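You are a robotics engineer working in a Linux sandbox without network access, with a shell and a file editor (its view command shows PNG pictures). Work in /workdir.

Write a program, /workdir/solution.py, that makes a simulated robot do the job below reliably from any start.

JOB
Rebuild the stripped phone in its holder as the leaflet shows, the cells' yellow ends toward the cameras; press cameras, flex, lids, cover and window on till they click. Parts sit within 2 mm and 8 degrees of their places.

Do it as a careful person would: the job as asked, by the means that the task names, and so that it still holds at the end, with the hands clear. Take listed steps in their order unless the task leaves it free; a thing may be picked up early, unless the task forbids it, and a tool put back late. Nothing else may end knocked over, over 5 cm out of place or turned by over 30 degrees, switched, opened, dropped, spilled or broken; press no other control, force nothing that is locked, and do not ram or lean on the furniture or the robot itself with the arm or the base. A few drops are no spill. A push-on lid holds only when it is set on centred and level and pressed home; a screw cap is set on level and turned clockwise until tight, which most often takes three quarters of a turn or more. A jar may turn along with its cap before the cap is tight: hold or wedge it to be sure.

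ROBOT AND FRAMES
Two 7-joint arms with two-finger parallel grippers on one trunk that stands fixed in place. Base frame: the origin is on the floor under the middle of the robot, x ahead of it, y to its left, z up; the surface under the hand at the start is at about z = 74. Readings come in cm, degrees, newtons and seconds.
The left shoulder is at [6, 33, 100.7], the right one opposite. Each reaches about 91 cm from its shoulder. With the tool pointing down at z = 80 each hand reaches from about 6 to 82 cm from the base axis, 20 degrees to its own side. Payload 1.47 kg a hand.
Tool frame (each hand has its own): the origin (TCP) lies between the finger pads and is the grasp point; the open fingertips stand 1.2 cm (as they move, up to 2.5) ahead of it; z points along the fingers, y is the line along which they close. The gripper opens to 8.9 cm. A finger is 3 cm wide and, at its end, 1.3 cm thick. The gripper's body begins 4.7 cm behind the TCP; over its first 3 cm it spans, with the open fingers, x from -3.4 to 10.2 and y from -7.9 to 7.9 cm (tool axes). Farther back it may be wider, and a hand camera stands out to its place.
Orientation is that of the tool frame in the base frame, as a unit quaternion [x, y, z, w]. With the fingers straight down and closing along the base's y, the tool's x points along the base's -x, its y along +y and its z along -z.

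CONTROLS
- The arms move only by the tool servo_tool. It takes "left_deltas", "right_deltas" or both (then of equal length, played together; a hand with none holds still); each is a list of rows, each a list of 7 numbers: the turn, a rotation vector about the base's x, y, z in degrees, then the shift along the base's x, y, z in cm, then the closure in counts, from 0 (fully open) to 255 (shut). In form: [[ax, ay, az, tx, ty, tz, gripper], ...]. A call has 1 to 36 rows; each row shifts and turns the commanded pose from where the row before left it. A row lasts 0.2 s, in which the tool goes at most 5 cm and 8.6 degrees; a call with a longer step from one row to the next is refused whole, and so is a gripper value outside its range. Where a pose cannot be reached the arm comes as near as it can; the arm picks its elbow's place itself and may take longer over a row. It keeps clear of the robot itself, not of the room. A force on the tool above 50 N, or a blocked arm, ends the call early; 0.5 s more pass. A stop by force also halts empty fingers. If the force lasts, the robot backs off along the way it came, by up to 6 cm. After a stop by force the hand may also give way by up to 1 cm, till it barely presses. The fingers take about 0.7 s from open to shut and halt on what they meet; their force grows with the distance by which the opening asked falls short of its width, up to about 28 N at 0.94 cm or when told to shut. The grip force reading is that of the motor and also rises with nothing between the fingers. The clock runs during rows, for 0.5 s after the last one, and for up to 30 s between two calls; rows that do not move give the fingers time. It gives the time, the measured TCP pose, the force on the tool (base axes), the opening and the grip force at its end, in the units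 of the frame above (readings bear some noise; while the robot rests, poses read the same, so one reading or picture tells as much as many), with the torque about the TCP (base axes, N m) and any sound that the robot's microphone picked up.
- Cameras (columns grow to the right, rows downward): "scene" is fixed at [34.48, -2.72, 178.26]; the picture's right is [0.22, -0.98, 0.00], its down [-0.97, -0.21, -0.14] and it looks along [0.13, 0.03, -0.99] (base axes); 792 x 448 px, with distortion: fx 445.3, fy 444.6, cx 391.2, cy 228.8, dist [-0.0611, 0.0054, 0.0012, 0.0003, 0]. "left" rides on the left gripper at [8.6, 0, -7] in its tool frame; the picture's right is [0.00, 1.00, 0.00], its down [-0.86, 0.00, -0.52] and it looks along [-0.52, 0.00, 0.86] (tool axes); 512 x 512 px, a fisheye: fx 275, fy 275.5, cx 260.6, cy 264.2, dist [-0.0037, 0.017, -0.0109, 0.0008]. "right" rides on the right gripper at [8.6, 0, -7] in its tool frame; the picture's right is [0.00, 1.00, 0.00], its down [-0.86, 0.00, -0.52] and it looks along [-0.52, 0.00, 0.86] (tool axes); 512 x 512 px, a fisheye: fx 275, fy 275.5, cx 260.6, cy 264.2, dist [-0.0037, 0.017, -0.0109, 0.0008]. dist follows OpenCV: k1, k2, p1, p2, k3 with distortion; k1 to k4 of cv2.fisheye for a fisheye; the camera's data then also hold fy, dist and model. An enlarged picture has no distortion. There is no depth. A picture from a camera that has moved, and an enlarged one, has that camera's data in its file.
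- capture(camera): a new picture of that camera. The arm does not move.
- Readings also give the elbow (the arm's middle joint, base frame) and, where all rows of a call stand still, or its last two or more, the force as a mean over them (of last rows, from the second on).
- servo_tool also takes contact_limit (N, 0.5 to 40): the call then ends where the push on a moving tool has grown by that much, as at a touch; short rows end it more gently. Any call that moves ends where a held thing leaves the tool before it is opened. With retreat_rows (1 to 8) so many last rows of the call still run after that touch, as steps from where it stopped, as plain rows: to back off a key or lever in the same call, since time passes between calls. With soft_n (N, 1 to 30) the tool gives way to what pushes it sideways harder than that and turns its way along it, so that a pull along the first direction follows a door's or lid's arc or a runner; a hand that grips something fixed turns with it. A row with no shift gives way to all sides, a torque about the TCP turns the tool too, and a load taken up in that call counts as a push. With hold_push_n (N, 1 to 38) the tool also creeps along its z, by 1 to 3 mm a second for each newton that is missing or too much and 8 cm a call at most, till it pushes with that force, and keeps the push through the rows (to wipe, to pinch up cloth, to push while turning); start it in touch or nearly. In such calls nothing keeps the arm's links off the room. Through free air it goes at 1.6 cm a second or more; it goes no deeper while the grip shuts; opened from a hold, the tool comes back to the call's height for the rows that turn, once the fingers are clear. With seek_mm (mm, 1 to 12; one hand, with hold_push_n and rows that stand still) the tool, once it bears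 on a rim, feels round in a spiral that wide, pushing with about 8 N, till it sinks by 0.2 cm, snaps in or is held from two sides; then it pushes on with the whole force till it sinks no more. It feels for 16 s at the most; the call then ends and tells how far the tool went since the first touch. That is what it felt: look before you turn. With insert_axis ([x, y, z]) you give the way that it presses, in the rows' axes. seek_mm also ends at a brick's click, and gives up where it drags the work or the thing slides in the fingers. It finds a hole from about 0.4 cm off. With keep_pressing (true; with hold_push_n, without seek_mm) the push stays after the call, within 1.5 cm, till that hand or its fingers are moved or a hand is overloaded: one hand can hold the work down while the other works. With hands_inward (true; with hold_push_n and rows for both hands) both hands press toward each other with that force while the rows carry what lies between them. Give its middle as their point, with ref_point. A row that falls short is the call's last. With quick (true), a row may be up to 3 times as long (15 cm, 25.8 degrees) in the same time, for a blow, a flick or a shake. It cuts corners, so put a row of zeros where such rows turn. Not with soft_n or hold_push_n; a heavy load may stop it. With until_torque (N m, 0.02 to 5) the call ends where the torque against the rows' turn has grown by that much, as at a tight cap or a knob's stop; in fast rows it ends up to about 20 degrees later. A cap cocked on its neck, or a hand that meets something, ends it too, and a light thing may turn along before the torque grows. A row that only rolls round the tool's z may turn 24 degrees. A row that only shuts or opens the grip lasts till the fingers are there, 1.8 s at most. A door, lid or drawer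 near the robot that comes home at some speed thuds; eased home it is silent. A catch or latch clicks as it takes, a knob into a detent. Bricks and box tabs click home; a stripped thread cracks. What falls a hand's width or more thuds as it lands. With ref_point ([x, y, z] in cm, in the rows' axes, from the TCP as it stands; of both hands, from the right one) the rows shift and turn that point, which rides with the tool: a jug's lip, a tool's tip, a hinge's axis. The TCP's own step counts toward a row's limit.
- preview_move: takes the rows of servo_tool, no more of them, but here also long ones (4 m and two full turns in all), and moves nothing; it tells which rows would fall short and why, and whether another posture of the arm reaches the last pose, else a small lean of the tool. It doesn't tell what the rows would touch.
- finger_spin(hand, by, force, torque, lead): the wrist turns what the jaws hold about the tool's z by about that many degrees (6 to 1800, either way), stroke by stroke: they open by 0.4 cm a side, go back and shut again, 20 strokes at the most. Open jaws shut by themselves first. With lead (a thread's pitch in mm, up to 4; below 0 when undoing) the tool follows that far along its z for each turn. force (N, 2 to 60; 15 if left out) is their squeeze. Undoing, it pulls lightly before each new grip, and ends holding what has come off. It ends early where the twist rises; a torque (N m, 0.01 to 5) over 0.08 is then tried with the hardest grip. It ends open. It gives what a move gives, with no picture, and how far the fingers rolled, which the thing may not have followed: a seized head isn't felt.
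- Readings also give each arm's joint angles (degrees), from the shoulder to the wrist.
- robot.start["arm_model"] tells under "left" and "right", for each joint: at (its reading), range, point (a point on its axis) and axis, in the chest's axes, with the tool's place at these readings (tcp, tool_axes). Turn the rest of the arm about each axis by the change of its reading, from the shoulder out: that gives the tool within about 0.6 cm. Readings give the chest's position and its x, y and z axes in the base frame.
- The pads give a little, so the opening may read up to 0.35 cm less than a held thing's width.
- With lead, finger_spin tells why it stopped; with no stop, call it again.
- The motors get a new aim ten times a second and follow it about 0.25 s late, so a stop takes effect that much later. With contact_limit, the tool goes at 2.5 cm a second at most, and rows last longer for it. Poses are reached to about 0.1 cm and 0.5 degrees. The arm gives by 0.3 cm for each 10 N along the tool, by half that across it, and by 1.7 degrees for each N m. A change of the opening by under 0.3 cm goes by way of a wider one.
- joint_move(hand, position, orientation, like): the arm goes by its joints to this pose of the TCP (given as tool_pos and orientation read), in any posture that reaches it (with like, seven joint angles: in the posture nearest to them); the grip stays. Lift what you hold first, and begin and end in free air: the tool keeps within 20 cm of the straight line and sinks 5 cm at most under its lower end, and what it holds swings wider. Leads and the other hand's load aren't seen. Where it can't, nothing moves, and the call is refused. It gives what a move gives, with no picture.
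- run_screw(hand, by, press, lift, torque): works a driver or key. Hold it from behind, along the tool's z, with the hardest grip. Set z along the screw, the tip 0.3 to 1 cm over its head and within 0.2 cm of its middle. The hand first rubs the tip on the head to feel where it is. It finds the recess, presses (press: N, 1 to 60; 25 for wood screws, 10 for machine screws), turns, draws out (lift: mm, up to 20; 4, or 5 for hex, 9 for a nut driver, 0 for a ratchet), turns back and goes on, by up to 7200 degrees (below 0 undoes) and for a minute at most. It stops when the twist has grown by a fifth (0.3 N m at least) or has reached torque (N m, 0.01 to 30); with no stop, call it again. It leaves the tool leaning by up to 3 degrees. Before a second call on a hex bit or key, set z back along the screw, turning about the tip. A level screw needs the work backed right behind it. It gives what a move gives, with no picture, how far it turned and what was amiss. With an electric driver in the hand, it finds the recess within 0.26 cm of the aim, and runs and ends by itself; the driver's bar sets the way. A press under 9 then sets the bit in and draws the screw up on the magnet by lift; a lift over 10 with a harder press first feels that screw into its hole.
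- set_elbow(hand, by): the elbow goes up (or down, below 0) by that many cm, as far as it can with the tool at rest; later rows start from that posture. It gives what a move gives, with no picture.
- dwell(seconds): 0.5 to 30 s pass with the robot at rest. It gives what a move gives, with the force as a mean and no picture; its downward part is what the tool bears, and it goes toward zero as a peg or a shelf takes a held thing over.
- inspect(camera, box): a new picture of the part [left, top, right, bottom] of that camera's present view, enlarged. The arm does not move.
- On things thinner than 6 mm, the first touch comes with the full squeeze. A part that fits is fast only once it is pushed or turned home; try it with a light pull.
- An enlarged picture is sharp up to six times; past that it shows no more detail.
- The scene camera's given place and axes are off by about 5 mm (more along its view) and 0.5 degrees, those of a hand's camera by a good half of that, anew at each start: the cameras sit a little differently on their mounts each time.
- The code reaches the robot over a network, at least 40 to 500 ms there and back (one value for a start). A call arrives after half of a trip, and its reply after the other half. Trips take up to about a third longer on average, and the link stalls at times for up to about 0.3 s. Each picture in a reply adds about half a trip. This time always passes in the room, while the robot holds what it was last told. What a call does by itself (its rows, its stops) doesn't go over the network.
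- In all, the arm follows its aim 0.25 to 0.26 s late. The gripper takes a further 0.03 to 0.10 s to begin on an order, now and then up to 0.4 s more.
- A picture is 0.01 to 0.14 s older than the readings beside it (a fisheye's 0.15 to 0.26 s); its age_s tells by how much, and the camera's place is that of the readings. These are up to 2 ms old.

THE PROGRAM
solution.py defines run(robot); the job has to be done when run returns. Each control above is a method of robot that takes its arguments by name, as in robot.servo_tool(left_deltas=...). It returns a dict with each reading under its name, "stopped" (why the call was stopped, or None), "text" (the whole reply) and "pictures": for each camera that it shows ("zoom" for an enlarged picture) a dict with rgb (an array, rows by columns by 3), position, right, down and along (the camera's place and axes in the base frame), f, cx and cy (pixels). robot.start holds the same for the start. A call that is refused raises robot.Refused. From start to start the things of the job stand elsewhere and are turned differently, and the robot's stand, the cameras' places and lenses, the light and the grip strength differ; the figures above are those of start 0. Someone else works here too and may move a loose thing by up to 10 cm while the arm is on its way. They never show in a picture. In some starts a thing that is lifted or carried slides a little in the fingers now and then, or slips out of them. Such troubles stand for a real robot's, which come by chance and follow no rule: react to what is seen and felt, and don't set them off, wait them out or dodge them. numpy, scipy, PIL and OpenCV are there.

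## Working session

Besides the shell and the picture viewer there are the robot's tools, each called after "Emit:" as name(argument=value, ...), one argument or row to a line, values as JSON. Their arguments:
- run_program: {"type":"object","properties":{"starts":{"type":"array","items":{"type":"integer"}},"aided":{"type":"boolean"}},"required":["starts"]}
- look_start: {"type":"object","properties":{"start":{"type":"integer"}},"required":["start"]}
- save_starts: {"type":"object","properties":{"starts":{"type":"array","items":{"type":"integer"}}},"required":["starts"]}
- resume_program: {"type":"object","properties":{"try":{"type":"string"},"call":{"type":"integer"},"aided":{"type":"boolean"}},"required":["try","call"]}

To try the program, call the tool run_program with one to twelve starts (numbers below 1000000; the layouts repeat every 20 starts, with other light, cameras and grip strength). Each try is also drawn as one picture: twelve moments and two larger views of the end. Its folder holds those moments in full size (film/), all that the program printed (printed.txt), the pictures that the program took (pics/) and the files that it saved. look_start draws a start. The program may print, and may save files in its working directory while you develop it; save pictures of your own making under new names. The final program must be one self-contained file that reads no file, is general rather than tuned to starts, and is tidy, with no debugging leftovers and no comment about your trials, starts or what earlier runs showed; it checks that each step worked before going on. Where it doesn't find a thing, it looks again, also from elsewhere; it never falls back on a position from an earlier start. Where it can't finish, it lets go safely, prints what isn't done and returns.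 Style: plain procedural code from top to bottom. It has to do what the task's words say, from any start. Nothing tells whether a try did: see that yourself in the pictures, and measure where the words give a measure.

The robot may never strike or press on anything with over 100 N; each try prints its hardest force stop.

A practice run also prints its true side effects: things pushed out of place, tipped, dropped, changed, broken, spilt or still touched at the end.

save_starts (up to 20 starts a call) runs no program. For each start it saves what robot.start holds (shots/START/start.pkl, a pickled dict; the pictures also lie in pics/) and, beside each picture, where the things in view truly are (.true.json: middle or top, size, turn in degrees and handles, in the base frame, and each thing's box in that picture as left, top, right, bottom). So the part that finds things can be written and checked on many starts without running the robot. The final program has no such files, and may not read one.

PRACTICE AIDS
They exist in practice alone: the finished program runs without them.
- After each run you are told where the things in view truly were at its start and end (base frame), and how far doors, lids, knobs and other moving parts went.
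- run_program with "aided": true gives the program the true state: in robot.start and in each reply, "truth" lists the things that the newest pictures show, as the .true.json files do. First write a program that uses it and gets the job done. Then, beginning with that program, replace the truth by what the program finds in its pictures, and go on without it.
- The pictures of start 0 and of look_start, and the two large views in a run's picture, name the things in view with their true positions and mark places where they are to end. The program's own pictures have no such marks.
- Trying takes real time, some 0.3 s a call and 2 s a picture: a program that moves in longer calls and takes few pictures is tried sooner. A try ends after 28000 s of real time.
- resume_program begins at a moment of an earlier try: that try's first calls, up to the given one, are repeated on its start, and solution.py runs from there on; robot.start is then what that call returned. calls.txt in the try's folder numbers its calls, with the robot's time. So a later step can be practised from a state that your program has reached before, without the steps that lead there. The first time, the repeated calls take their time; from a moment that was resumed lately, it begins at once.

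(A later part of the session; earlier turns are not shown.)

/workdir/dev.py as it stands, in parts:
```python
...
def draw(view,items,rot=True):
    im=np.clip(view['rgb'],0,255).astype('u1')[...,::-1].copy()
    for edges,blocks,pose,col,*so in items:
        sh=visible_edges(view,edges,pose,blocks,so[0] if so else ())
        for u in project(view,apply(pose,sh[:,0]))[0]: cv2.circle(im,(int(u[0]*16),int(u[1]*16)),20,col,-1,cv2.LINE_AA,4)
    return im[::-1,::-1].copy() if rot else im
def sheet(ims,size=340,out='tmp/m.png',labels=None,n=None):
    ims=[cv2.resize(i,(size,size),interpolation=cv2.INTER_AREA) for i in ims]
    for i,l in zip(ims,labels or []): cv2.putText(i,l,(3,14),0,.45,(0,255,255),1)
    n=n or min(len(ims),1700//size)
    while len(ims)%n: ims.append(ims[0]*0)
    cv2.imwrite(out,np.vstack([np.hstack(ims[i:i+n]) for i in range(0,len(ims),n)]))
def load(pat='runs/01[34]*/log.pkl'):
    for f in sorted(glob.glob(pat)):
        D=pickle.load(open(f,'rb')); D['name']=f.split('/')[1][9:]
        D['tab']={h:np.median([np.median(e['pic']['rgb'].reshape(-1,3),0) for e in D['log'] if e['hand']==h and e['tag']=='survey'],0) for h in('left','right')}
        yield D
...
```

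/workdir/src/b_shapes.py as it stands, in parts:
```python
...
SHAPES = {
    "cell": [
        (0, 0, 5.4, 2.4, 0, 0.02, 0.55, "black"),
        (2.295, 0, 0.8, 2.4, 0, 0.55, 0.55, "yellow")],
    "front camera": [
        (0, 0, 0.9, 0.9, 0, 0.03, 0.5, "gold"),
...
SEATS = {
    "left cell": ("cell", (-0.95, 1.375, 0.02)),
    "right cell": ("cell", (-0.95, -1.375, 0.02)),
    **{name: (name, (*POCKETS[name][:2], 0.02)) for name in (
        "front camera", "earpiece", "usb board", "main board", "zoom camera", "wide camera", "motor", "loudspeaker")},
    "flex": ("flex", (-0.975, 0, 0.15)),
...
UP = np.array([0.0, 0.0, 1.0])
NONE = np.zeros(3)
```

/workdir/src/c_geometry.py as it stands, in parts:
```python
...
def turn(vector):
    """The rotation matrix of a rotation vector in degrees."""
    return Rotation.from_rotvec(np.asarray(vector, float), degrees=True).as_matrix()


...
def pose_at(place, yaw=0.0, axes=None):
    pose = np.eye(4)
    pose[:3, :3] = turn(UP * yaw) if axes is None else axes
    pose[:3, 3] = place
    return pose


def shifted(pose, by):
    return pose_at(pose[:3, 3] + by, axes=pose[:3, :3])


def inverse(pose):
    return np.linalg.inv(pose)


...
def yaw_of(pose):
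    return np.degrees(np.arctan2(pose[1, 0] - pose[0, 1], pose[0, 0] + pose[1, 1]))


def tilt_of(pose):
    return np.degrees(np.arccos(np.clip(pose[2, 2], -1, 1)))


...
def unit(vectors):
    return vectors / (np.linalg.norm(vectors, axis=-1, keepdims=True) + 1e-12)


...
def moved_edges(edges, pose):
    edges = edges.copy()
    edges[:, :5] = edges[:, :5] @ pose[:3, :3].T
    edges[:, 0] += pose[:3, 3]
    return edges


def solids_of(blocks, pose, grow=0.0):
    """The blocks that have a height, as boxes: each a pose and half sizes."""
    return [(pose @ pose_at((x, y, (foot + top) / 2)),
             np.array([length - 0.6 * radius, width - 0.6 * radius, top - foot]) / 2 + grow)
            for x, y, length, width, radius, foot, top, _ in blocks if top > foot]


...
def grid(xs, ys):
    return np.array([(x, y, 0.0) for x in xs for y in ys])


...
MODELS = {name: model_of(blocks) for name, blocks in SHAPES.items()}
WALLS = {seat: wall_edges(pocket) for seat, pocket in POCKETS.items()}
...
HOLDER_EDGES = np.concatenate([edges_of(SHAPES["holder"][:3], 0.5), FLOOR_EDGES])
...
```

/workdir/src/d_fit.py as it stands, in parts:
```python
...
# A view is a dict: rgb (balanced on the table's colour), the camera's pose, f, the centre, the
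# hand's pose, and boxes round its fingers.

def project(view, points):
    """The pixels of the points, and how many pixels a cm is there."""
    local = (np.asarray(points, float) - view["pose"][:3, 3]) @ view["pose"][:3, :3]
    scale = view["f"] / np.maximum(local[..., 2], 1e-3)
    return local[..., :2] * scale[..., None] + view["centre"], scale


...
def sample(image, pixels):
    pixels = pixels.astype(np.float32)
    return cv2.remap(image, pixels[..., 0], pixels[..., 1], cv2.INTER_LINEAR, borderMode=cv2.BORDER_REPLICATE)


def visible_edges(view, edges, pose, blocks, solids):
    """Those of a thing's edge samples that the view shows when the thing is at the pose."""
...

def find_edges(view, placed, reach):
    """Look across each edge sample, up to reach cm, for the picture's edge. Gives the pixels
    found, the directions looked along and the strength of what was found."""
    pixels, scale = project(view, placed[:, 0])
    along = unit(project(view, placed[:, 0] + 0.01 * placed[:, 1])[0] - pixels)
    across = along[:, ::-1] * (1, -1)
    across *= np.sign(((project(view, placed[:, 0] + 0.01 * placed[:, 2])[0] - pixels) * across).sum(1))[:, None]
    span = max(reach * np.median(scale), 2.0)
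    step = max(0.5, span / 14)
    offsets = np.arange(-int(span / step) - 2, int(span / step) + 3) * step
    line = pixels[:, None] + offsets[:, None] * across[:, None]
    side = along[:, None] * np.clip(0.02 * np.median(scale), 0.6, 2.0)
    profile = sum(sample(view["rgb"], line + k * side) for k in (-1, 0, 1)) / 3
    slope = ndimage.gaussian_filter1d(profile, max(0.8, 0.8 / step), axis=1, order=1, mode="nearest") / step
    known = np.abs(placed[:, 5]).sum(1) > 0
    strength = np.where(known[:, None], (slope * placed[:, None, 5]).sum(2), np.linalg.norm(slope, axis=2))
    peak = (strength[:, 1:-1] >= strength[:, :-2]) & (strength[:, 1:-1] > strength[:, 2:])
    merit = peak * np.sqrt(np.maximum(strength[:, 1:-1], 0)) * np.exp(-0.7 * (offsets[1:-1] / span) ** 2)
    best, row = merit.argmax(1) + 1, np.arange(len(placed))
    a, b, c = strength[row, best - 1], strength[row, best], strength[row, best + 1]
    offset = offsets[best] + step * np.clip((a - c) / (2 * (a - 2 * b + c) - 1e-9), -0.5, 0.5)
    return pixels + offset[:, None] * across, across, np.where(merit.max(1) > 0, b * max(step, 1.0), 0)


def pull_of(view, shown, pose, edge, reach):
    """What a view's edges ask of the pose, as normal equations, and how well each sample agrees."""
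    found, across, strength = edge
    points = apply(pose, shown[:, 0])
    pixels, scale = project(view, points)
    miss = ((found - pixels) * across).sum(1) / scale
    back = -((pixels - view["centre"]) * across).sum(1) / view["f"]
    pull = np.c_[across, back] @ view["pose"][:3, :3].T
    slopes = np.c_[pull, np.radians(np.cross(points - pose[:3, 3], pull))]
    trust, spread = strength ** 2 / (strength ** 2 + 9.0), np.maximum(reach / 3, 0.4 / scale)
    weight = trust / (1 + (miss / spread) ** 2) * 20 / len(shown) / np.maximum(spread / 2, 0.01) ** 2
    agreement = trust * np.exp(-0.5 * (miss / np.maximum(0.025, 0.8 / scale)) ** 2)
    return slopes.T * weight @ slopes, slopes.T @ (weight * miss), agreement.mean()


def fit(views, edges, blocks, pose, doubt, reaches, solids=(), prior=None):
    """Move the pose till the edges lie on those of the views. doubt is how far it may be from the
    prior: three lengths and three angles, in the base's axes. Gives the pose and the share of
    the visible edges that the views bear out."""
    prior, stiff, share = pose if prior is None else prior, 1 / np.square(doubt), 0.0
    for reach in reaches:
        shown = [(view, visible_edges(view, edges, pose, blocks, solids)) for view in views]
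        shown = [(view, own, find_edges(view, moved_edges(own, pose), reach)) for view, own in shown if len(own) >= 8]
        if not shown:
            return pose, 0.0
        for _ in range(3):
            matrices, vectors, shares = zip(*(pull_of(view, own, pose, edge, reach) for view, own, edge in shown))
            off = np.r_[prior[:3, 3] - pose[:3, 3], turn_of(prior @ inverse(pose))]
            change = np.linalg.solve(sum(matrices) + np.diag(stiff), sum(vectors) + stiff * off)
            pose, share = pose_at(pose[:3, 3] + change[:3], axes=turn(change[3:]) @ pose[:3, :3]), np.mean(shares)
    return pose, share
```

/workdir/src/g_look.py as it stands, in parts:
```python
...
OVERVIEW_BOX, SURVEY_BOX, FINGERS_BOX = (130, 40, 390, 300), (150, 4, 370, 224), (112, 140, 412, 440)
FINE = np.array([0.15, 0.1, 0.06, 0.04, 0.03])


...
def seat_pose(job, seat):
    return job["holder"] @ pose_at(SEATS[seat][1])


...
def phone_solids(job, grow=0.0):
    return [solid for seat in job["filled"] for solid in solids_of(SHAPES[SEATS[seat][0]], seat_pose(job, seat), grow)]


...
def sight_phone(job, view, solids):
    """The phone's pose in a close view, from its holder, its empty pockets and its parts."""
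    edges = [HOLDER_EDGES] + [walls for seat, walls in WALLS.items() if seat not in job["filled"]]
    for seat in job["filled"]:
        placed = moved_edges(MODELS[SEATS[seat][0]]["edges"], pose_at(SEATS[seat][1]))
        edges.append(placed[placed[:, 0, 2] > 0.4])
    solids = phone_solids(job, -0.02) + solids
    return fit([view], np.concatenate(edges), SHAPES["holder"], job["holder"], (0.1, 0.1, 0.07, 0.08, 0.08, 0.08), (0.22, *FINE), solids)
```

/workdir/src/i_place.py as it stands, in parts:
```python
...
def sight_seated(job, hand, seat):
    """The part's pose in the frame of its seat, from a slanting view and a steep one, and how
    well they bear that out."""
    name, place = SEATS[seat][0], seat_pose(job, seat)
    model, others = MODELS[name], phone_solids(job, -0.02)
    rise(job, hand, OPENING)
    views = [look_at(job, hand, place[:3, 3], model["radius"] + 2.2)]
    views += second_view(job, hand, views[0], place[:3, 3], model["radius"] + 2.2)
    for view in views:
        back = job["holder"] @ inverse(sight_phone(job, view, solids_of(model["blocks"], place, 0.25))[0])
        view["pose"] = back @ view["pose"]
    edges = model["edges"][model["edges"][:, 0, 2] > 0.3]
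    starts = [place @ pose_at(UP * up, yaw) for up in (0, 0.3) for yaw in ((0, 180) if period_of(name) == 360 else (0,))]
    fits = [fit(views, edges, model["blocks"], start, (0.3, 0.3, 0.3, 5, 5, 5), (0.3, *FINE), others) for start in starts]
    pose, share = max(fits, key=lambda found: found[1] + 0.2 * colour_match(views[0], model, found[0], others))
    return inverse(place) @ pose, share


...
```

```bash
cd /workdir; export OMP_NUM_THREADS=1; python3 - <<'E'
s=open('src/d_fit.py').read()
a=s.index("def find_edges"); b=s.index("def pull_of")
s=s[:a]+'''def scan_edges(view, placed, reach):
    """Look across each edge sample, up to reach cm either way. Gives the samples' pixels, the
    directions looked along, the offsets looked at, and the strength of the picture's edge at each."""
    pixels, scale = project(view, placed[:, 0])
    along = unit(project(view, placed[:, 0] + 0.01 * placed[:, 1])[0] - pixels)
    across = along[:, ::-1] * (1, -1)
    across *= np.sign(((project(view, placed[:, 0] + 0.01 * placed[:, 2])[0] - pixels) * across).sum(1))[:, None]
    span = max(reach * np.median(scale), 2.0)
    step = max(0.5, span / 14)
    offsets = np.arange(-int(span / step) - 2, int(span / step) + 3) * step
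    line = pixels[:, None] + offsets[:, None] * across[:, None]
    side = along[:, None] * np.clip(0.02 * np.median(scale), 0.6, 2.0)
    profile = sum(sample(view["rgb"], line + k * side) for k in (-1, 0, 1)) / 3
    slope = ndimage.gaussian_filter1d(profile, max(0.8, 0.8 / step), axis=1, order=1, mode="nearest") / min(step, 1.0)
    known = np.abs(placed[:, 5]).sum(1) > 0
    strength = np.where(known[:, None], (slope * placed[:, None, 5]).sum(2), np.linalg.norm(slope, axis=2))
    return pixels, across, offsets, strength


def find_edges(view, placed, reach):
    """For each edge sample, the pixel where the picture's edge is, the direction looked along and
    the strength of what was found."""
    pixels, across, offsets, strength = scan_edges(view, placed, reach)
    peak = (strength[:, 1:-1] >= strength[:, :-2]) & (strength[:, 1:-1] > strength[:, 2:])
    merit = peak * np.sqrt(np.maximum(strength[:, 1:-1], 0)) * np.exp(-0.7 * (offsets[1:-1] / offsets[-3]) ** 2)
    best, row = merit.argmax(1) + 1, np.arange(len(placed))
    a, b, c = strength[row, best - 1], strength[row, best], strength[row, best + 1]
    offset = offsets[best] + offsets[len(offsets) // 2 + 1] * np.clip((a - c) / (2 * (a - 2 * b + c) - 1e-9), -0.5, 0.5)
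    return pixels + offset[:, None] * across, across, np.where(merit.max(1) > 0, b, 0)


def slide_onto(view, edges, blocks, pose, reach, solids=()):
    """The pose shifted across the line of sight, by up to reach, to where most edges meet one."""
    placed = moved_edges(visible_edges(view, edges, pose, blocks, solids), pose)
    if len(placed) < 8:
        return pose
    _, across, offsets, strength = scan_edges(view, placed, reach)
    shifts = grid(offsets, offsets)[:, :2]
    shifts = shifts[np.linalg.norm(shifts, axis=1) <= offsets[-2]]
    columns = np.round((shifts @ across.T - offsets[0]) / (offsets[1] - offsets[0])).astype(int)
    votes = np.sqrt(strength.clip(0, 60))[np.arange(len(placed)), columns].mean(1)
    best = shifts[np.argmax(votes * (1 - 0.15 * (shifts ** 2).sum(1) / offsets[-1] ** 2))]
    return shifted(pose, view["pose"][:3, :2] @ best / np.median(project(view, placed[:, 0])[1]))


'''+s[b:]
open('src/d_fit.py','w').write(s.rstrip()+'\n\n\n')
E
cat > t30.py <<'E'
exec(open('dev.py').read())
import sys,time
def recs(s):
    R=pickle.load(open('tmp/rec_%s.pkl'%s,'rb'))
    for r in R:
        r['views']=[dict(v,rgb=cv2.imdecode(v['rgb'],1).astype('f4')*np.float32(1.2)) for v in r['views']]; r['job']=dict(holder=r['holder'],filled=r['filled']); yield r
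def phone_edges(job):
    edges = [HOLDER_EDGES] + [walls for seat, walls in WALLS.items() if seat not in job["filled"]]
    for seat in job["filled"]:
        placed = moved_edges(MODELS[SEATS[seat][0]]["edges"], pose_at(SEATS[seat][1]))
        edges.append(placed[placed[:, 0, 2] > 0.4])
    return np.concatenate(edges)
ALL=['022_start%d'%s for s in (51,41,43,47,49,52,55,57,42,46)]
if __name__=='__main__':
  for s in ALL:
    rows=[]
    for r in recs(s):
        job=r['job']
        for v in r['views']:
            if r['kind']=='sight_seated': so=solids_of(SHAPES[SEATS[r['args'][0]][0]],seat_pose(job,r['args'][0]),.25)
            else: so=solids_of(SHAPES[r['args'][0]],v['hand']@r['args'][1],.08)
            p0,s0=sight_phone(job,v,so); E=phone_edges(job); so=so+phone_solids(job,-.02)
            st=slide_onto(v,E,SHAPES['holder'],job['holder'],.45,so)
            p1,s1=fit([v],E,SHAPES['holder'],st,(0.1, 0.1, 0.07, 0.08, 0.08, 0.08),FINE[1:],so,prior=job['holder'])
            rows.append([s0,s1,np.linalg.norm((p0-p1)[:3,3]),v['who']=='left',*(v['hand'][:3,:3].T@(p1-job['holder'])[:3,3])])
            if abs(s0-s1)>.06: print('  ',r['n'],r['kind'],r['args'][0],'%.2f %.2f'%(s0,s1),(p0-job['holder'])[:3,3],(p1-job['holder'])[:3,3])
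    a=np.array(rows); print(s,len(a),'share %.3f %.3f min %.2f'%(a[:,0].mean(),a[:,1].mean(),a[:,1].min()),*[(a[a[:,3]==h,4:].mean(0).round(2),a[a[:,3]==h,4:].std(0).round(2)) for h in (0,1) if (a[:,3]==h).any()])
E
python3 t30.py | sed 's/array//g'
```

```text
   106 sight_held cell 0.61 0.73 [0.047 0.069 0.038] [ 0.062 -0.104  0.061]
   114 sight_held cell 0.71 0.65 [-0.017 -0.102 -0.012] [-0.016 -0.05   0.011]
   120 sight_held cell 0.61 0.51 [-0.032  0.017  0.108] [-0.048 -0.143  0.076]
   129 sight_seated left cell 0.55 0.84 [0.015 0.013 0.003] [ 0.025 -0.093  0.043]
   138 sight_seated left cell 0.57 0.80 [-0.003  0.001  0.012] [ 0.016 -0.124  0.064]
   147 sight_seated left cell 0.58 0.81 [-0.005  0.044  0.023] [-0.004 -0.099  0.032]
   156 sight_seated left cell 0.69 0.83 [ 0.036 -0.031 -0.08 ] [ 0.102 -0.068  0.075]
   165 sight_seated left cell 0.69 0.81 [ 0.027 -0.027 -0.055] [ 0.09  -0.11   0.084]
   174 sight_seated left cell 0.69 0.81 [-0.085 -0.066 -0.027] [-0.022 -0.104  0.125]
   194 sight_held cell 0.81 0.67 [ 0.051 -0.126  0.106] [-0.004 -0.051  0.006]
   214 sight_seated left cell 0.59 0.80 [ 0.079  0.014 -0.014] [ 0.079 -0.141 -0.009]
   224 sight_seated left cell 0.58 0.82 [-0.033  0.052  0.044] [-0.033 -0.108  0.044]
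   233 sight_seated left cell 0.56 0.80 [-0.067 -0.021  0.011] [-0.065 -0.156  0.025]
   242 sight_seated left cell 0.68 0.80 [-0.001 -0.052 -0.045] [ 0.062 -0.12   0.099]
   252 sight_seated left cell 0.57 0.77 [0.024 0.046 0.05 ] [ 0.028 -0.081  0.072]
   304 sight_seated left cell 0.69 0.81 [-0.023 -0.066 -0.062] [ 0.038 -0.112  0.088]
   332 sight_seated left cell 0.59 0.79 [-0.037  0.019  0.054] [-0.026 -0.136  0.087]
   342 sight_seated left cell 0.57 0.81 [-0.03   0.018  0.009] [-0.028 -0.105  0.026]
   351 sight_seated left cell 0.57 0.81 [ 0.074 -0.004  0.029] [ 0.077 -0.134  0.047]
   420 sight_seated left cell 0.64 0.79 [ 0.074 -0.012  0.06 ] [ 0.07  -0.046  0.05 ]
   429 sight_seated left cell 0.58 0.82 [-0.023  0.04   0.057] [-0.018 -0.118  0.073]
   439 sight_seated left cell 0.57 0.78 [0.032 0.013 0.036] [ 0.033 -0.129  0.047]
   458 sight_seated left cell 0.56 0.78 [ 0.059  0.001 -0.025] [ 0.06  -0.134 -0.011]
   526 sight_seated left cell 0.56 0.78 [-0.012  0.049  0.019] [-0.01  -0.072  0.035]
   535 sight_seated left cell 0.58 0.81 [0.032 0.024 0.029] [ 0.034 -0.103  0.046]
   554 sight_seated left cell 0.58 0.82 [0.042 0.053 0.037] [ 0.041 -0.116  0.035]
   563 sight_seated left cell 0.58 0.79 [-0.06   0.019  0.072] [-0.059 -0.143  0.075]
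022_start51 83 share 0.792 0.847 min 0.51 (([0.05, 0.05, 0.04]), ([0.07, 0.06, 0.04]))
   183 sight_held front camera 0.77 0.92 [0.01  0.045 0.083] [ 0.004 -0.02   0.127]
022_start41 116 share 0.846 0.846 min 0.57 (([0.02, 0.01, 0.05]), ([0.05, 0.05, 0.04])) (([0.06, 0.04, 0.02]), ([0.03, 0.06, 0.04]))
   453 sight_held speaker lid 0.63 0.80 [0.037 0.034 0.113] [-0.131  0.033  0.124]
   455 sight_held speaker lid 0.65 0.81 [-0.033  0.034  0.124] [-0.133  0.034  0.123]
   552 sight_seated cover 0.61 0.69 [ 0.029  0.043 -0.003] [ 0.028 -0.158 -0.003]
022_start43 114 share 0.840 0.844 min 0.58 (([ 0.05, -0.  , -0.01]), ([0.05, 0.05, 0.05])) (([0.05, 0.  , 0.04]), ([0.05, 0.06, 0.04]))
   110 sight_held cell 0.94 0.79 [ 0.021 -0.03  -0.051] [ 0.113 -0.032 -0.062]
   737 sight_seated cover 0.76 0.59 [ 0.04 -0.14 -0.08] [-0.063 -0.113  0.078]
   753 sight_held window 0.62 0.73 [-0.015  0.171  0.152] [ 0.027 -0.128 -0.052]
   757 sight_held window 0.61 0.72 [0.1   0.205 0.171] [ 0.132 -0.055 -0.001]
   759 sight_held window 0.63 0.74 [-0.002  0.199  0.204] [ 0.038 -0.095  0.004]
   763 sight_held window 0.66 0.76 [0.045 0.177 0.185] [ 0.104 -0.116 -0.016]
022_start47 147 share 0.865 0.866 min 0.59 (([ 0.  ,  0.04, -0.01]), ([0.06, 0.05, 0.04])) (([ 0.08,  0.04, -0.04]), ([0.06, 0.03, 0.04]))
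   572 sight_seated cover 0.72 0.64 [ 0.029 -0.063  0.029] [ 0.028 -0.139  0.029]
   586 sight_held window 0.49 0.83 [-0.001  0.135  0.152] [ 0.029 -0.14   0.038]
022_start49 97 share 0.852 0.854 min 0.63 (([0.02, 0.04, 0.01]), ([0.05, 0.05, 0.05]))
   581 sight_seated cover 0.74 0.49 [-0.026  0.162 -0.063] [-0.026 -0.099 -0.055]
   600 sight_seated cover 0.71 0.62 [-0.075 -0.024  0.035] [-0.072 -0.105  0.036]
   618 sight_held window 0.52 0.62 [ 0.03   0.046 -0.02 ] [-0.07   0.107  0.095]
   620 sight_held window 0.55 0.62 [0.016 0.084 0.127] [0.054 0.052 0.077]
022_start52 108 share 0.840 0.836 min 0.49 (([0., 0., 0.]), ([0.05, 0.05, 0.05]))
   106 sight_held cell 0.68 0.88 [ 0.016  0.076 -0.032] [ 0.017 -0.122 -0.034]
   135 sight_held cell 0.54 0.72 [0.024 0.042 0.027] [ 0.016 -0.137 -0.007]
   143 sight_held cell 0.49 0.68 [-0.022  0.077 -0.035] [-0.024 -0.081 -0.031]
   145 sight_held cell 0.50 0.74 [ 0.007  0.    -0.066] [ 0.005 -0.064 -0.066]
   151 sight_held cell 0.49 0.71 [-0.061  0.053 -0.069] [-0.062 -0.075 -0.073]
   155 sight_held cell 0.49 0.65 [-0.004  0.091  0.012] [-0.02  -0.078 -0.033]
   159 sight_held cell 0.51 0.72 [ 0.039  0.022 -0.032] [ 0.037 -0.107 -0.034]
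   499 sight_seated flex 0.72 0.62 [-0.059  0.051  0.099] [-0.084 -0.024  0.03 ]
022_start55 140 share 0.831 0.841 min 0.57 (([-0.03,  0.04,  0.01]), ([0.06, 0.06, 0.05]))
   560 sight_seated cover 0.71 0.56 [ 0.025 -0.117 -0.059] [-0.038 -0.093  0.045]
022_start57 109 share 0.849 0.848 min 0.56 (([-0.01,  0.02, -0.  ]), ([0.06, 0.05, 0.04])) (([ 0.02,  0.03, -0.01]), ([0.05, 0.08, 0.03]))
022_start42 73 share 0.860 0.861 min 0.70 (([0.  , 0.01, 0.01]), ([0.04, 0.05, 0.04])) (([0.01, 0.02, 0.02]), ([0.05, 0.06, 0.04]))
   124 sight_seated left cell 0.51 0.66 [-0.077 -0.011  0.018] [-0.075 -0.145  0.03 ]
   150 sight_held cell 0.56 0.64 [-0.071  0.068  0.015] [-0.108 -0.09  -0.062]
   154 sight_held cell 0.56 0.66 [-0.061  0.155 -0.041] [-0.062 -0.058 -0.047]
022_start46 65 share 0.849 0.854 min 0.64 (([ 0.02,  0.02, -0.01]), ([0.06, 0.05, 0.04])) (([-0.  ,  0.02,  0.02]), ([0.06, 0.05, 0.04]))
```

```bash
cd /workdir; export OMP_NUM_THREADS=1; python3 - <<'E'
s=open('src/d_fit.py').read()
a=s.index("def scan_edges"); b=s.index("def pull_of")
s=s[:a]+'''def find_edges(view, placed, reach):
    """Look across each edge sample, up to reach cm, for the picture's edge. Gives the pixels
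    found, the directions looked along and the strength of what was found."""
    pixels, scale = project(view, placed[:, 0])
    along = unit(project(view, placed[:, 0] + 0.01 * placed[:, 1])[0] - pixels)
    across = along[:, ::-1] * (1, -1)
    across *= np.sign(((project(view, placed[:, 0] + 0.01 * placed[:, 2])[0] - pixels) * across).sum(1))[:, None]
    span = max(reach * np.median(scale), 2.0)
    step = max(0.5, span / 14)
    offsets = np.arange(-int(span / step) - 2, int(span / step) + 3) * step
    line = pixels[:, None] + offsets[:, None] * across[:, None]
    side = along[:, None] * np.clip(0.02 * np.median(scale), 0.6, 2.0)
    profile = sum(sample(view["rgb"], line + k * side) for k in (-1, 0, 1)) / 3
    slope = ndimage.gaussian_filter1d(profile, max(0.8, 0.8 / step), axis=1, order=1, mode="nearest") / step
    known = np.abs(placed[:, 5]).sum(1) > 0
    strength = np.where(known[:, None], (slope * placed[:, None, 5]).sum(2), np.linalg.norm(slope, axis=2))
    peak = (strength[:, 1:-1] >= strength[:, :-2]) & (strength[:, 1:-1] > strength[:, 2:])
    merit = peak * np.sqrt(np.maximum(strength[:, 1:-1], 0)) * np.exp(-0.7 * (offsets[1:-1] / span) ** 2)
    best, row = merit.argmax(1) + 1, np.arange(len(placed))
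    a, b, c = strength[row, best - 1], strength[row, best], strength[row, best + 1]
    offset = offsets[best] + step * np.clip((a - c) / (2 * (a - 2 * b + c) - 1e-9), -0.5, 0.5)
    return pixels + offset[:, None] * across, across, np.where(merit.max(1) > 0, b * max(step, 1.0), 0)


'''+s[b:]
s=s.rstrip()+'''


def fit_among(views, edges, blocks, pose, doubt, solids, shifts):
    """Fit where other edges run close by: from each of the shifts, and keep the best."""
    fits = [fit(views, edges, blocks, shifted(pose, shift), doubt, FINE[1:4], solids, pose) for shift in shifts]
    return fit(views, edges, blocks, max(fits, key=lambda found: found[1])[0], doubt, FINE[2:], solids, pose)


'''
s=s.replace('''# hand's pose, and boxes round its fingers.
''','''# hand's pose, and boxes round its fingers.

FINE = np.array([0.15, 0.1, 0.06, 0.04, 0.03])      # how far to look for an edge, round by round

''')
open('src/d_fit.py','w').write(s)
s=open('src/g_look.py').read()
s=s.replace("FINE = np.array([0.15, 0.1, 0.06, 0.04, 0.03])\n","")
a=s.index("    solids = phone_solids(job, -0.02) + solids\n")
s=s[:a]+'''    shifts = grid((-0.13, 0, 0.13), (-0.13, 0, 0.13)) @ view["pose"][:3, :3].T
    doubt = (0.1, 0.1, 0.07, 0.08, 0.08, 0.08)
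    return fit_among([view], np.concatenate(edges), SHAPES["holder"], job["holder"], doubt, phone_solids(job, -0.02) + solids, shifts)
'''
open('src/g_look.py','w').write(s)
s=open('src/i_place.py').read()
a=s.index("    starts = [place @"); b=s.index("    return inverse(place) @ pose, share")
s=s[:a]+'''    shifts = [NONE, UP * 0.13, *(turn(UP * yaw) @ (far, 0, 0.15) for yaw in range(0, 360, 45) for far in (0.2, 0.45))]
    pose, share = fit_among(views, edges, model["blocks"], place, (0.3, 0.3, 0.3, 6, 6, 4), others, shifts)
'''+s[b:]
open('src/i_place.py','w').write(s)
E
cat > t31.py <<'E'
exec(open('t30.py').read().split("if __name__")[0])
def P(p): return '%s y%.1f t%.1f' % (p[:3, 3].round(2), yaw_of(p), tilt_of(p))
def rise(*a): pass
def look_at(*a): return dict(CUR['views'][0])
def second_view(*a): return [dict(v) for v in CUR['views'][1:]]
OUT=[]
for s in ALL[int(sys.argv[1])::2]:
    for r in recs(s):
        CUR=r
        if r['kind']=='sight_seated':
            t=time.process_time(); off,sh=sight_seated(r['job'],None,r['args'][0]); OUT.append((s,r['n'],r['args'][0],off,sh,r['r'],time.process_time()-t))
pickle.dump(OUT,open('tmp/o%s.pkl'%sys.argv[1],'wb'))
E
cat > t32.py <<'E'
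exec(open('dev.py').read())
def P(p): return '%s y%.1f t%.1f' % (p[:3, 3].round(2), yaw_of(p), tilt_of(p))
O=pickle.load(open('tmp/o0.pkl','rb'))+pickle.load(open('tmp/o1.pkl','rb'))
print('cpu',np.mean([o[6] for o in O]))
for seat in SEATS:
    last={o[0]:o for o in O if o[2]==seat and not(o[0].endswith('51') and o[1]>180)}
    for tag,k in (('new',lambda o:(o[3],o[4])),('old',lambda o:o[5])):
        a=np.array([[*k(o)[0][:3,3],abs(yaw_of(k(o)[0])),tilt_of(k(o)[0]),k(o)[1]] for o in last.values()])
        if tag=='new': print('%-12s'%seat,'mean',a.mean(0).round(2),'sd',a[:,:3].std(0).round(2),'max xy %.2f z %.2f tilt %.1f minshare %.2f'%(np.hypot(a[:,0],a[:,1]).max(),a[:,2].max(),a[:,4].max(),a[:,5].min()))
for o in O:
    if np.abs((o[3]-o[5][0])[:3,3]).max()>.07 and not(o[0].endswith('51') and o[1]>215): print(o[0][-2:],o[1],o[2],P(o[3]),'%.2f'%o[4],'| old',P(o[5][0]),'%.2f'%o[5][1])
E
python3 t31.py 0 & python3 t31.py 1; wait; python3 t32.py
```

```text
cpu 0.7273321741923074
left cell    mean [-0.03  0.01 -0.03  0.2   0.55  0.83] sd [0.02 0.01 0.01] max xy 0.06 z -0.01 tilt 1.2 minshare 0.78
right cell   mean [-0.02  0.01 -0.02  0.12  0.61  0.86] sd [0.02 0.01 0.01] max xy 0.06 z 0.01 tilt 1.0 minshare 0.81
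front camera mean [-0.   -0.    0.03  0.54  0.57  0.98] sd [0. 0. 0.] max xy 0.01 z 0.03 tilt 0.9 minshare 0.96
earpiece     mean [ 0.01 -0.01  0.01  0.31  1.17  0.98] sd [0.02 0.02 0.  ] max xy 0.04 z 0.02 tilt 1.6 minshare 0.96
usb board    mean [ 0.    0.01 -0.03  0.21  1.12  0.95] sd [0.01 0.01 0.01] max xy 0.03 z -0.02 tilt 2.3 minshare 0.93
main board   mean [ 0.    0.01 -0.01  0.22  0.66  0.95] sd [0.02 0.03 0.01] max xy 0.05 z 0.00 tilt 1.2 minshare 0.94
zoom camera  mean [0.01 0.01 0.04 0.72 0.26 0.96] sd [0.01 0.   0.01] max xy 0.03 z 0.05 tilt 0.5 minshare 0.91
wide camera  mean [-0.    0.    0.01  0.31  0.24  0.92] sd [0.   0.   0.01] max xy 0.01 z 0.02 tilt 0.3 minshare 0.90
motor        mean [ 0.01 -0.01  0.03  0.11  1.18  0.96] sd [0.02 0.02 0.01] max xy 0.05 z 0.04 tilt 1.6 minshare 0.95
loudspeaker  mean [0.01 0.   0.02 0.59 0.87 0.86] sd [0.02 0.01 0.02] max xy 0.04 z 0.05 tilt 1.4 minshare 0.83
flex         mean [-0.01 -0.01 -0.01  0.15  1.23  0.93] sd [0.02 0.01 0.03] max xy 0.03 z 0.02 tilt 4.2 minshare 0.90
speaker lid  mean [0.01 0.01 0.02 0.2  0.57 0.94] sd [0.01 0.02 0.01] max xy 0.04 z 0.04 tilt 1.1 minshare 0.91
copper lid   mean [0.   0.01 0.03 0.48 1.44 0.85] sd [0.02 0.02 0.  ] max xy 0.05 z 0.04 tilt 1.6 minshare 0.83
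cover        mean [0.01 0.05 0.03 0.32 0.53 0.72] sd [0.01 0.06 0.02] max xy 0.16 z 0.06 tilt 0.9 minshare 0.59
window       mean [0.01 0.03 0.01 0.14 0.92 0.93] sd [0.   0.02 0.01] max xy 0.05 z 0.02 tilt 1.4 minshare 0.91
51 129 left cell [-0.01 -0.01 -0.04] y-0.0 t0.1 0.90 | old [-0.02 -0.05  0.04] y-1.0 t6.6 0.70
51 138 left cell [ 0.    0.   -0.04] y0.1 t0.5 0.90 | old [0.01 0.04 0.19] y-1.7 t3.5 0.73
51 156 left cell [ 0.01  0.02 -0.06] y0.2 t0.8 0.86 | old [0.05 0.07 0.24] y-1.4 t2.4 0.76
51 165 left cell [ 0.01  0.02 -0.05] y0.1 t0.7 0.86 | old [0.05 0.07 0.24] y-1.2 t2.6 0.76
51 174 left cell [ 0.01  0.02 -0.03] y0.2 t0.5 0.89 | old [0.05 0.08 0.24] y-1.2 t2.6 0.76
51 214 left cell [-0.01 -0.12  0.36] y0.1 t4.7 0.58 | old [-0.05 -0.11  0.58] y-0.1 t9.9 0.69
43 552 cover [-0.2  -0.01  0.15] y0.5 t0.9 0.76 | old [ 0.03 -0.04  0.31] y0.3 t0.7 0.68
49 598 window [-0.06  0.13  0.22] y-0.3 t0.8 0.66 | old [ 0.03 -0.02  0.11] y0.1 t0.1 0.88
55 429 loudspeaker [ 0.23 -0.02  0.12] y-1.2 t7.3 0.90 | old [ 0.02 -0.01  0.07] y-0.6 t8.5 0.70
55 564 speaker lid [-0.14 -0.38  0.28] y-1.2 t11.2 0.64 | old [-0.1  -0.08  0.35] y-0.9 t2.5 0.43
55 720 cover [-0.    0.14  0.04] y0.5 t0.3 0.61 | old [0.02 0.02 0.01] y0.4 t0.4 0.72
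41 551 copper lid [-0.03 -0.42  0.18] y-2.9 t8.2 0.85 | old [-0.02 -0.23  0.21] y-2.2 t10.0 0.62
41 661 window [0.02 0.15 0.05] y-0.1 t2.0 0.64 | old [-0.01  0.05  0.12] y0.2 t0.5 0.90
47 775 window [-0.08  0.19  0.26] y-0.4 t1.3 0.66 | old [0.04 0.06 0.13] y-0.1 t1.2 0.92
52 581 cover [-0.12  0.03  0.19] y0.3 t1.0 0.66 | old [ 0.03 -0.04 -0.07] y0.2 t0.8 0.68
52 630 window [ 0.11  0.15 -0.02] y-0.2 t0.8 0.63 | old [-0.02  0.02  0.12] y-0.1 t0.3 0.91
57 579 cover [-0.    0.16  0.06] y0.4 t0.4 0.59 | old [0.02 0.02 0.  ] y0.2 t0.4 0.70
46 124 left cell [-0.03  0.01 -0.04] y0.2 t0.7 0.80 | old [-0.02  0.05  0.16] y-1.3 t3.2 0.69
```

```bash
cd /workdir; export OMP_NUM_THREADS=1; cat > t33.py <<'E'
exec(open('t30.py').read().split("if __name__")[0])
ims=[];lab=[]
for s,n in (('022_start57',579),('022_start49',598)):
  for r in recs(s):
    if r['n']==n:
        job=r['job']; seat=r['args'][0]
        for v in r['views']:
            so=solids_of(SHAPES[SEATS[seat][0]],seat_pose(job,seat),.25)
            p,sh=sight_phone(job,v,so); so=so+phone_solids(job,-.02); m=MODELS[seat]
            ims.append(draw(dict(v,rgb=(v['rgb']/255)**.8*255),[(phone_edges(job),SHAPES['holder'],p,(0,255,0),so),(m['edges'],m['blocks'],p@pose_at(SEATS[seat][1]),(0,0,255))],rot=False)); lab.append('%s %.2f'%((p-job['holder'])[:3,3].round(2),sh))
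sheet(ims,760,n=2,labels=lab)
E
python3 t33.py
```

```text
(no output)
```

View /workdir/tmp/m.png

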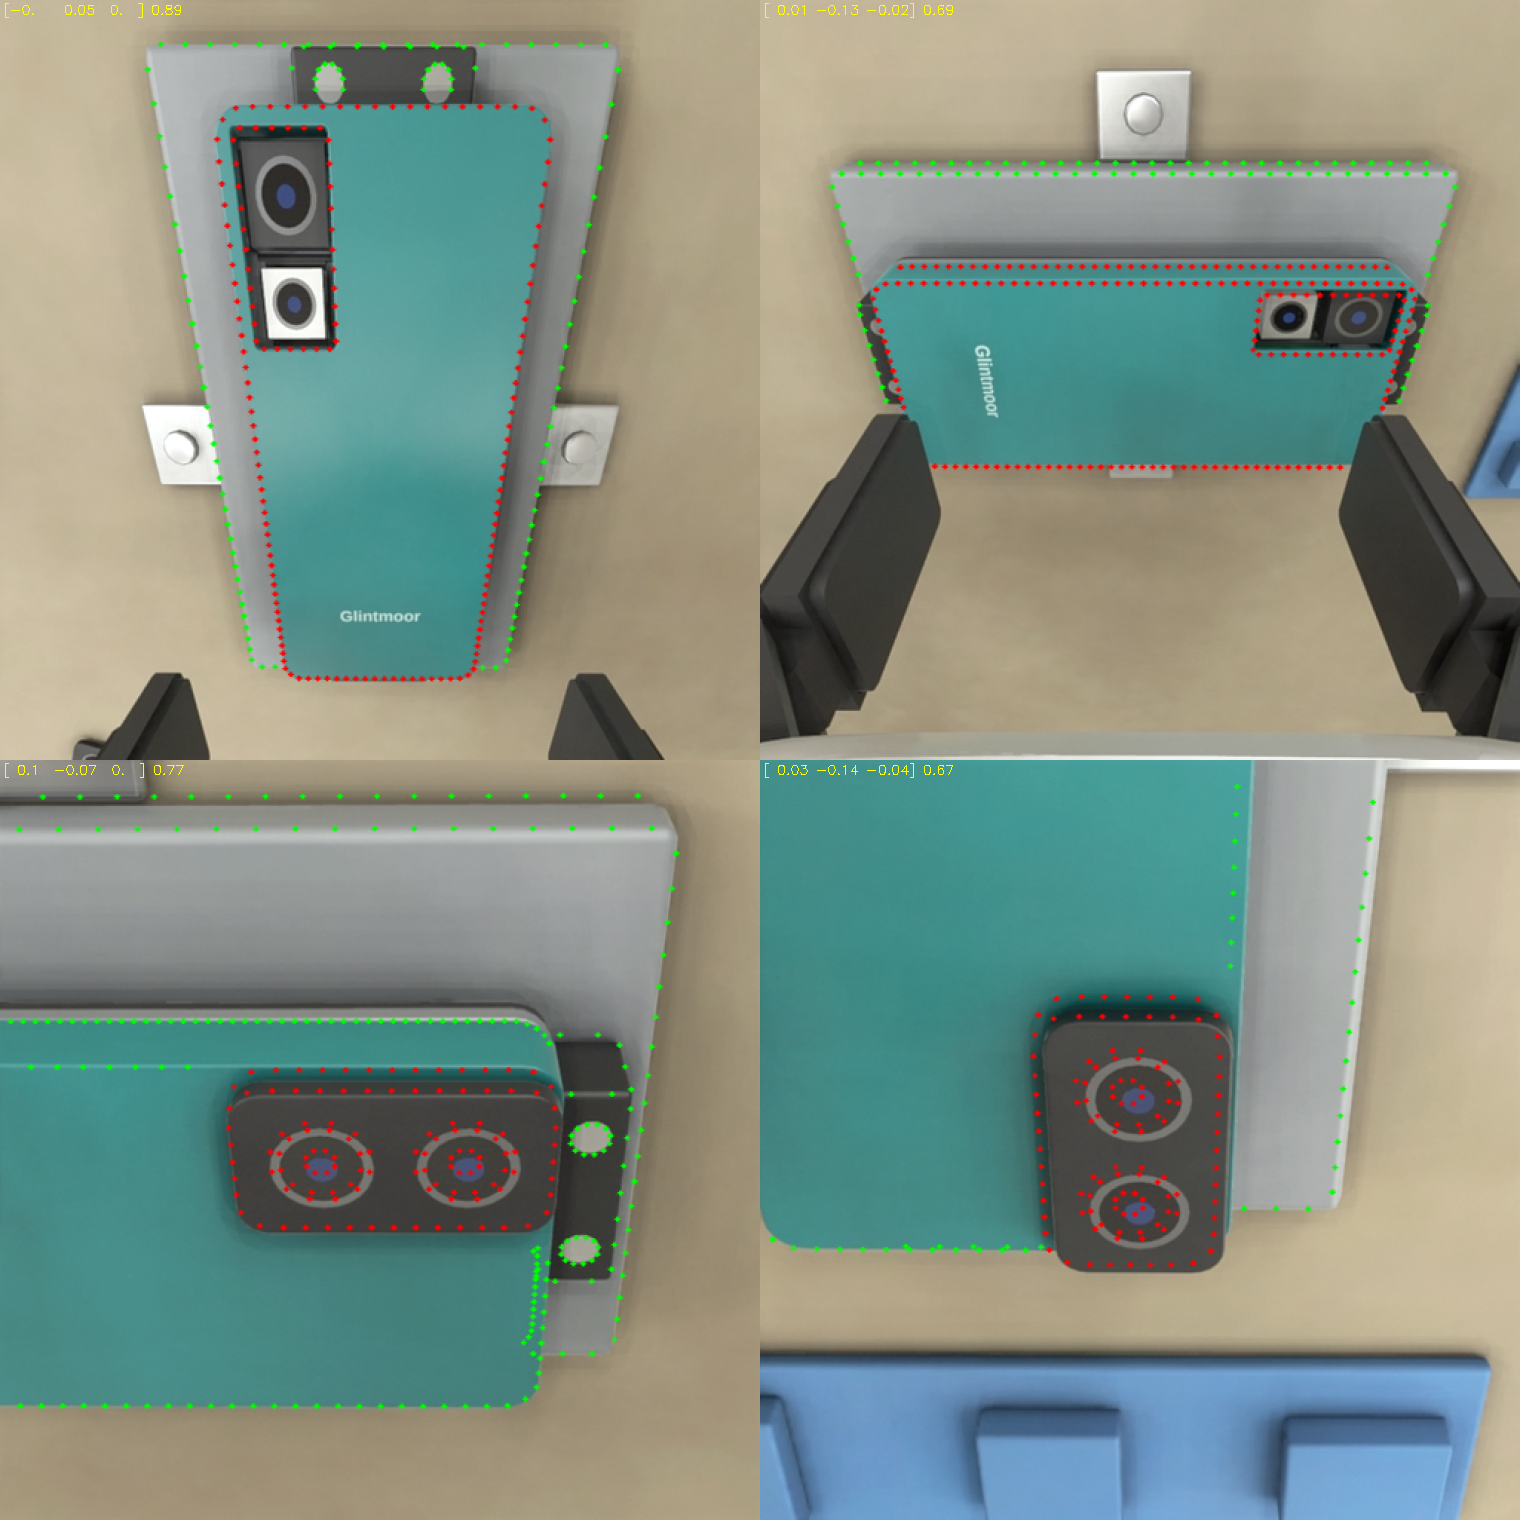

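```bash
cd /workdir; export OMP_NUM_THREADS=1; python3 - <<'E'
s=open('src/d_fit.py').read()
s=s.replace("def pull_of(view, shown, pose, edge, reach):","def pull_of(view, shown, pose, edge, reach, faint):")
s=s.replace("strength ** 2 / (strength ** 2 + 9.0)","strength ** 2 / (strength ** 2 + faint ** 2)")
s=s.replace("reaches, solids=(), prior=None):","reaches, solids=(), prior=None, faint=3.0):")
s=s.replace("pull_of(view, own, pose, edge, reach) for","pull_of(view, own, pose, edge, reach, faint) for")
s=s.replace('''three lengths and three angles, in the base's axes. Gives the pose and the share of
    the visible edges that the views bear out."""''','''three lengths and three angles, in the base's axes. An edge as weak as faint counts
    half. Gives the pose and the share of the visible edges that the views bear out."""''')
s=s.replace("doubt, FINE[1:4], solids, pose) for","doubt, FINE[1:4], solids, pose, faint=10.0) for")
open('src/d_fit.py','w').write(s)
E
python3 t31.py 0 & python3 t31.py 1; wait; python3 t32.py | grep -v "^51"
```

```text
cpu 0.7628357049615393
left cell    mean [-0.03  0.01 -0.03  0.21  0.59  0.82] sd [0.02 0.02 0.01] max xy 0.06 z -0.01 tilt 1.2 minshare 0.78
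right cell   mean [-0.02  0.01 -0.02  0.11  0.64  0.85] sd [0.02 0.01 0.01] max xy 0.06 z 0.00 tilt 1.0 minshare 0.81
front camera mean [-0.   -0.    0.03  0.54  0.56  0.98] sd [0. 0. 0.] max xy 0.01 z 0.03 tilt 0.9 minshare 0.96
earpiece     mean [ 0.01 -0.01  0.01  0.31  1.17  0.98] sd [0.02 0.02 0.  ] max xy 0.04 z 0.02 tilt 1.6 minshare 0.96
usb board    mean [ 0.    0.01 -0.03  0.21  1.11  0.95] sd [0.01 0.01 0.01] max xy 0.03 z -0.02 tilt 2.3 minshare 0.93
main board   mean [ 0.    0.01 -0.01  0.23  0.68  0.95] sd [0.02 0.03 0.01] max xy 0.05 z 0.00 tilt 1.2 minshare 0.94
zoom camera  mean [0.01 0.01 0.04 0.74 0.25 0.96] sd [0.01 0.   0.01] max xy 0.03 z 0.05 tilt 0.5 minshare 0.94
wide camera  mean [-0.    0.    0.01  0.3   0.24  0.92] sd [0.   0.   0.01] max xy 0.01 z 0.02 tilt 0.3 minshare 0.90
motor        mean [ 0.02 -0.    0.02  0.    1.39  0.96] sd [0.02 0.02 0.01] max xy 0.05 z 0.04 tilt 1.9 minshare 0.94
loudspeaker  mean [0.01 0.   0.02 0.59 0.87 0.86] sd [0.02 0.01 0.02] max xy 0.04 z 0.05 tilt 1.4 minshare 0.83
flex         mean [-0.01 -0.01 -0.01  0.15  1.23  0.93] sd [0.02 0.01 0.03] max xy 0.03 z 0.02 tilt 4.3 minshare 0.90
speaker lid  mean [0.01 0.01 0.02 0.2  0.56 0.94] sd [0.01 0.02 0.01] max xy 0.04 z 0.04 tilt 1.0 minshare 0.93
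copper lid   mean [0.   0.01 0.03 0.47 1.43 0.85] sd [0.02 0.02 0.  ] max xy 0.05 z 0.04 tilt 1.6 minshare 0.83
cover        mean [0.02 0.02 0.01 0.3  0.47 0.74] sd [0. 0. 0.] max xy 0.03 z 0.02 tilt 0.7 minshare 0.69
window       mean [0.01 0.03 0.01 0.14 0.92 0.93] sd [0.   0.02 0.01] max xy 0.05 z 0.02 tilt 1.4 minshare 0.91
43 552 cover [-0.2  -0.01  0.15] y0.5 t0.9 0.77 | old [ 0.03 -0.04  0.31] y0.3 t0.7 0.68
49 598 window [-0.06  0.13  0.22] y-0.3 t0.8 0.66 | old [ 0.03 -0.02  0.11] y0.1 t0.1 0.88
55 429 loudspeaker [ 0.23 -0.02  0.12] y-1.2 t7.3 0.90 | old [ 0.02 -0.01  0.07] y-0.6 t8.5 0.70
55 564 speaker lid [-0.15 -0.36  0.29] y-1.1 t14.2 0.71 | old [-0.1  -0.08  0.35] y-0.9 t2.5 0.43
41 551 copper lid [-0.03 -0.42  0.18] y-2.9 t8.3 0.85 | old [-0.02 -0.23  0.21] y-2.2 t10.0 0.62
46 124 left cell [-0.03  0.01 -0.04] y0.2 t0.7 0.80 | old [-0.02  0.05  0.16] y-1.3 t3.2 0.69
```

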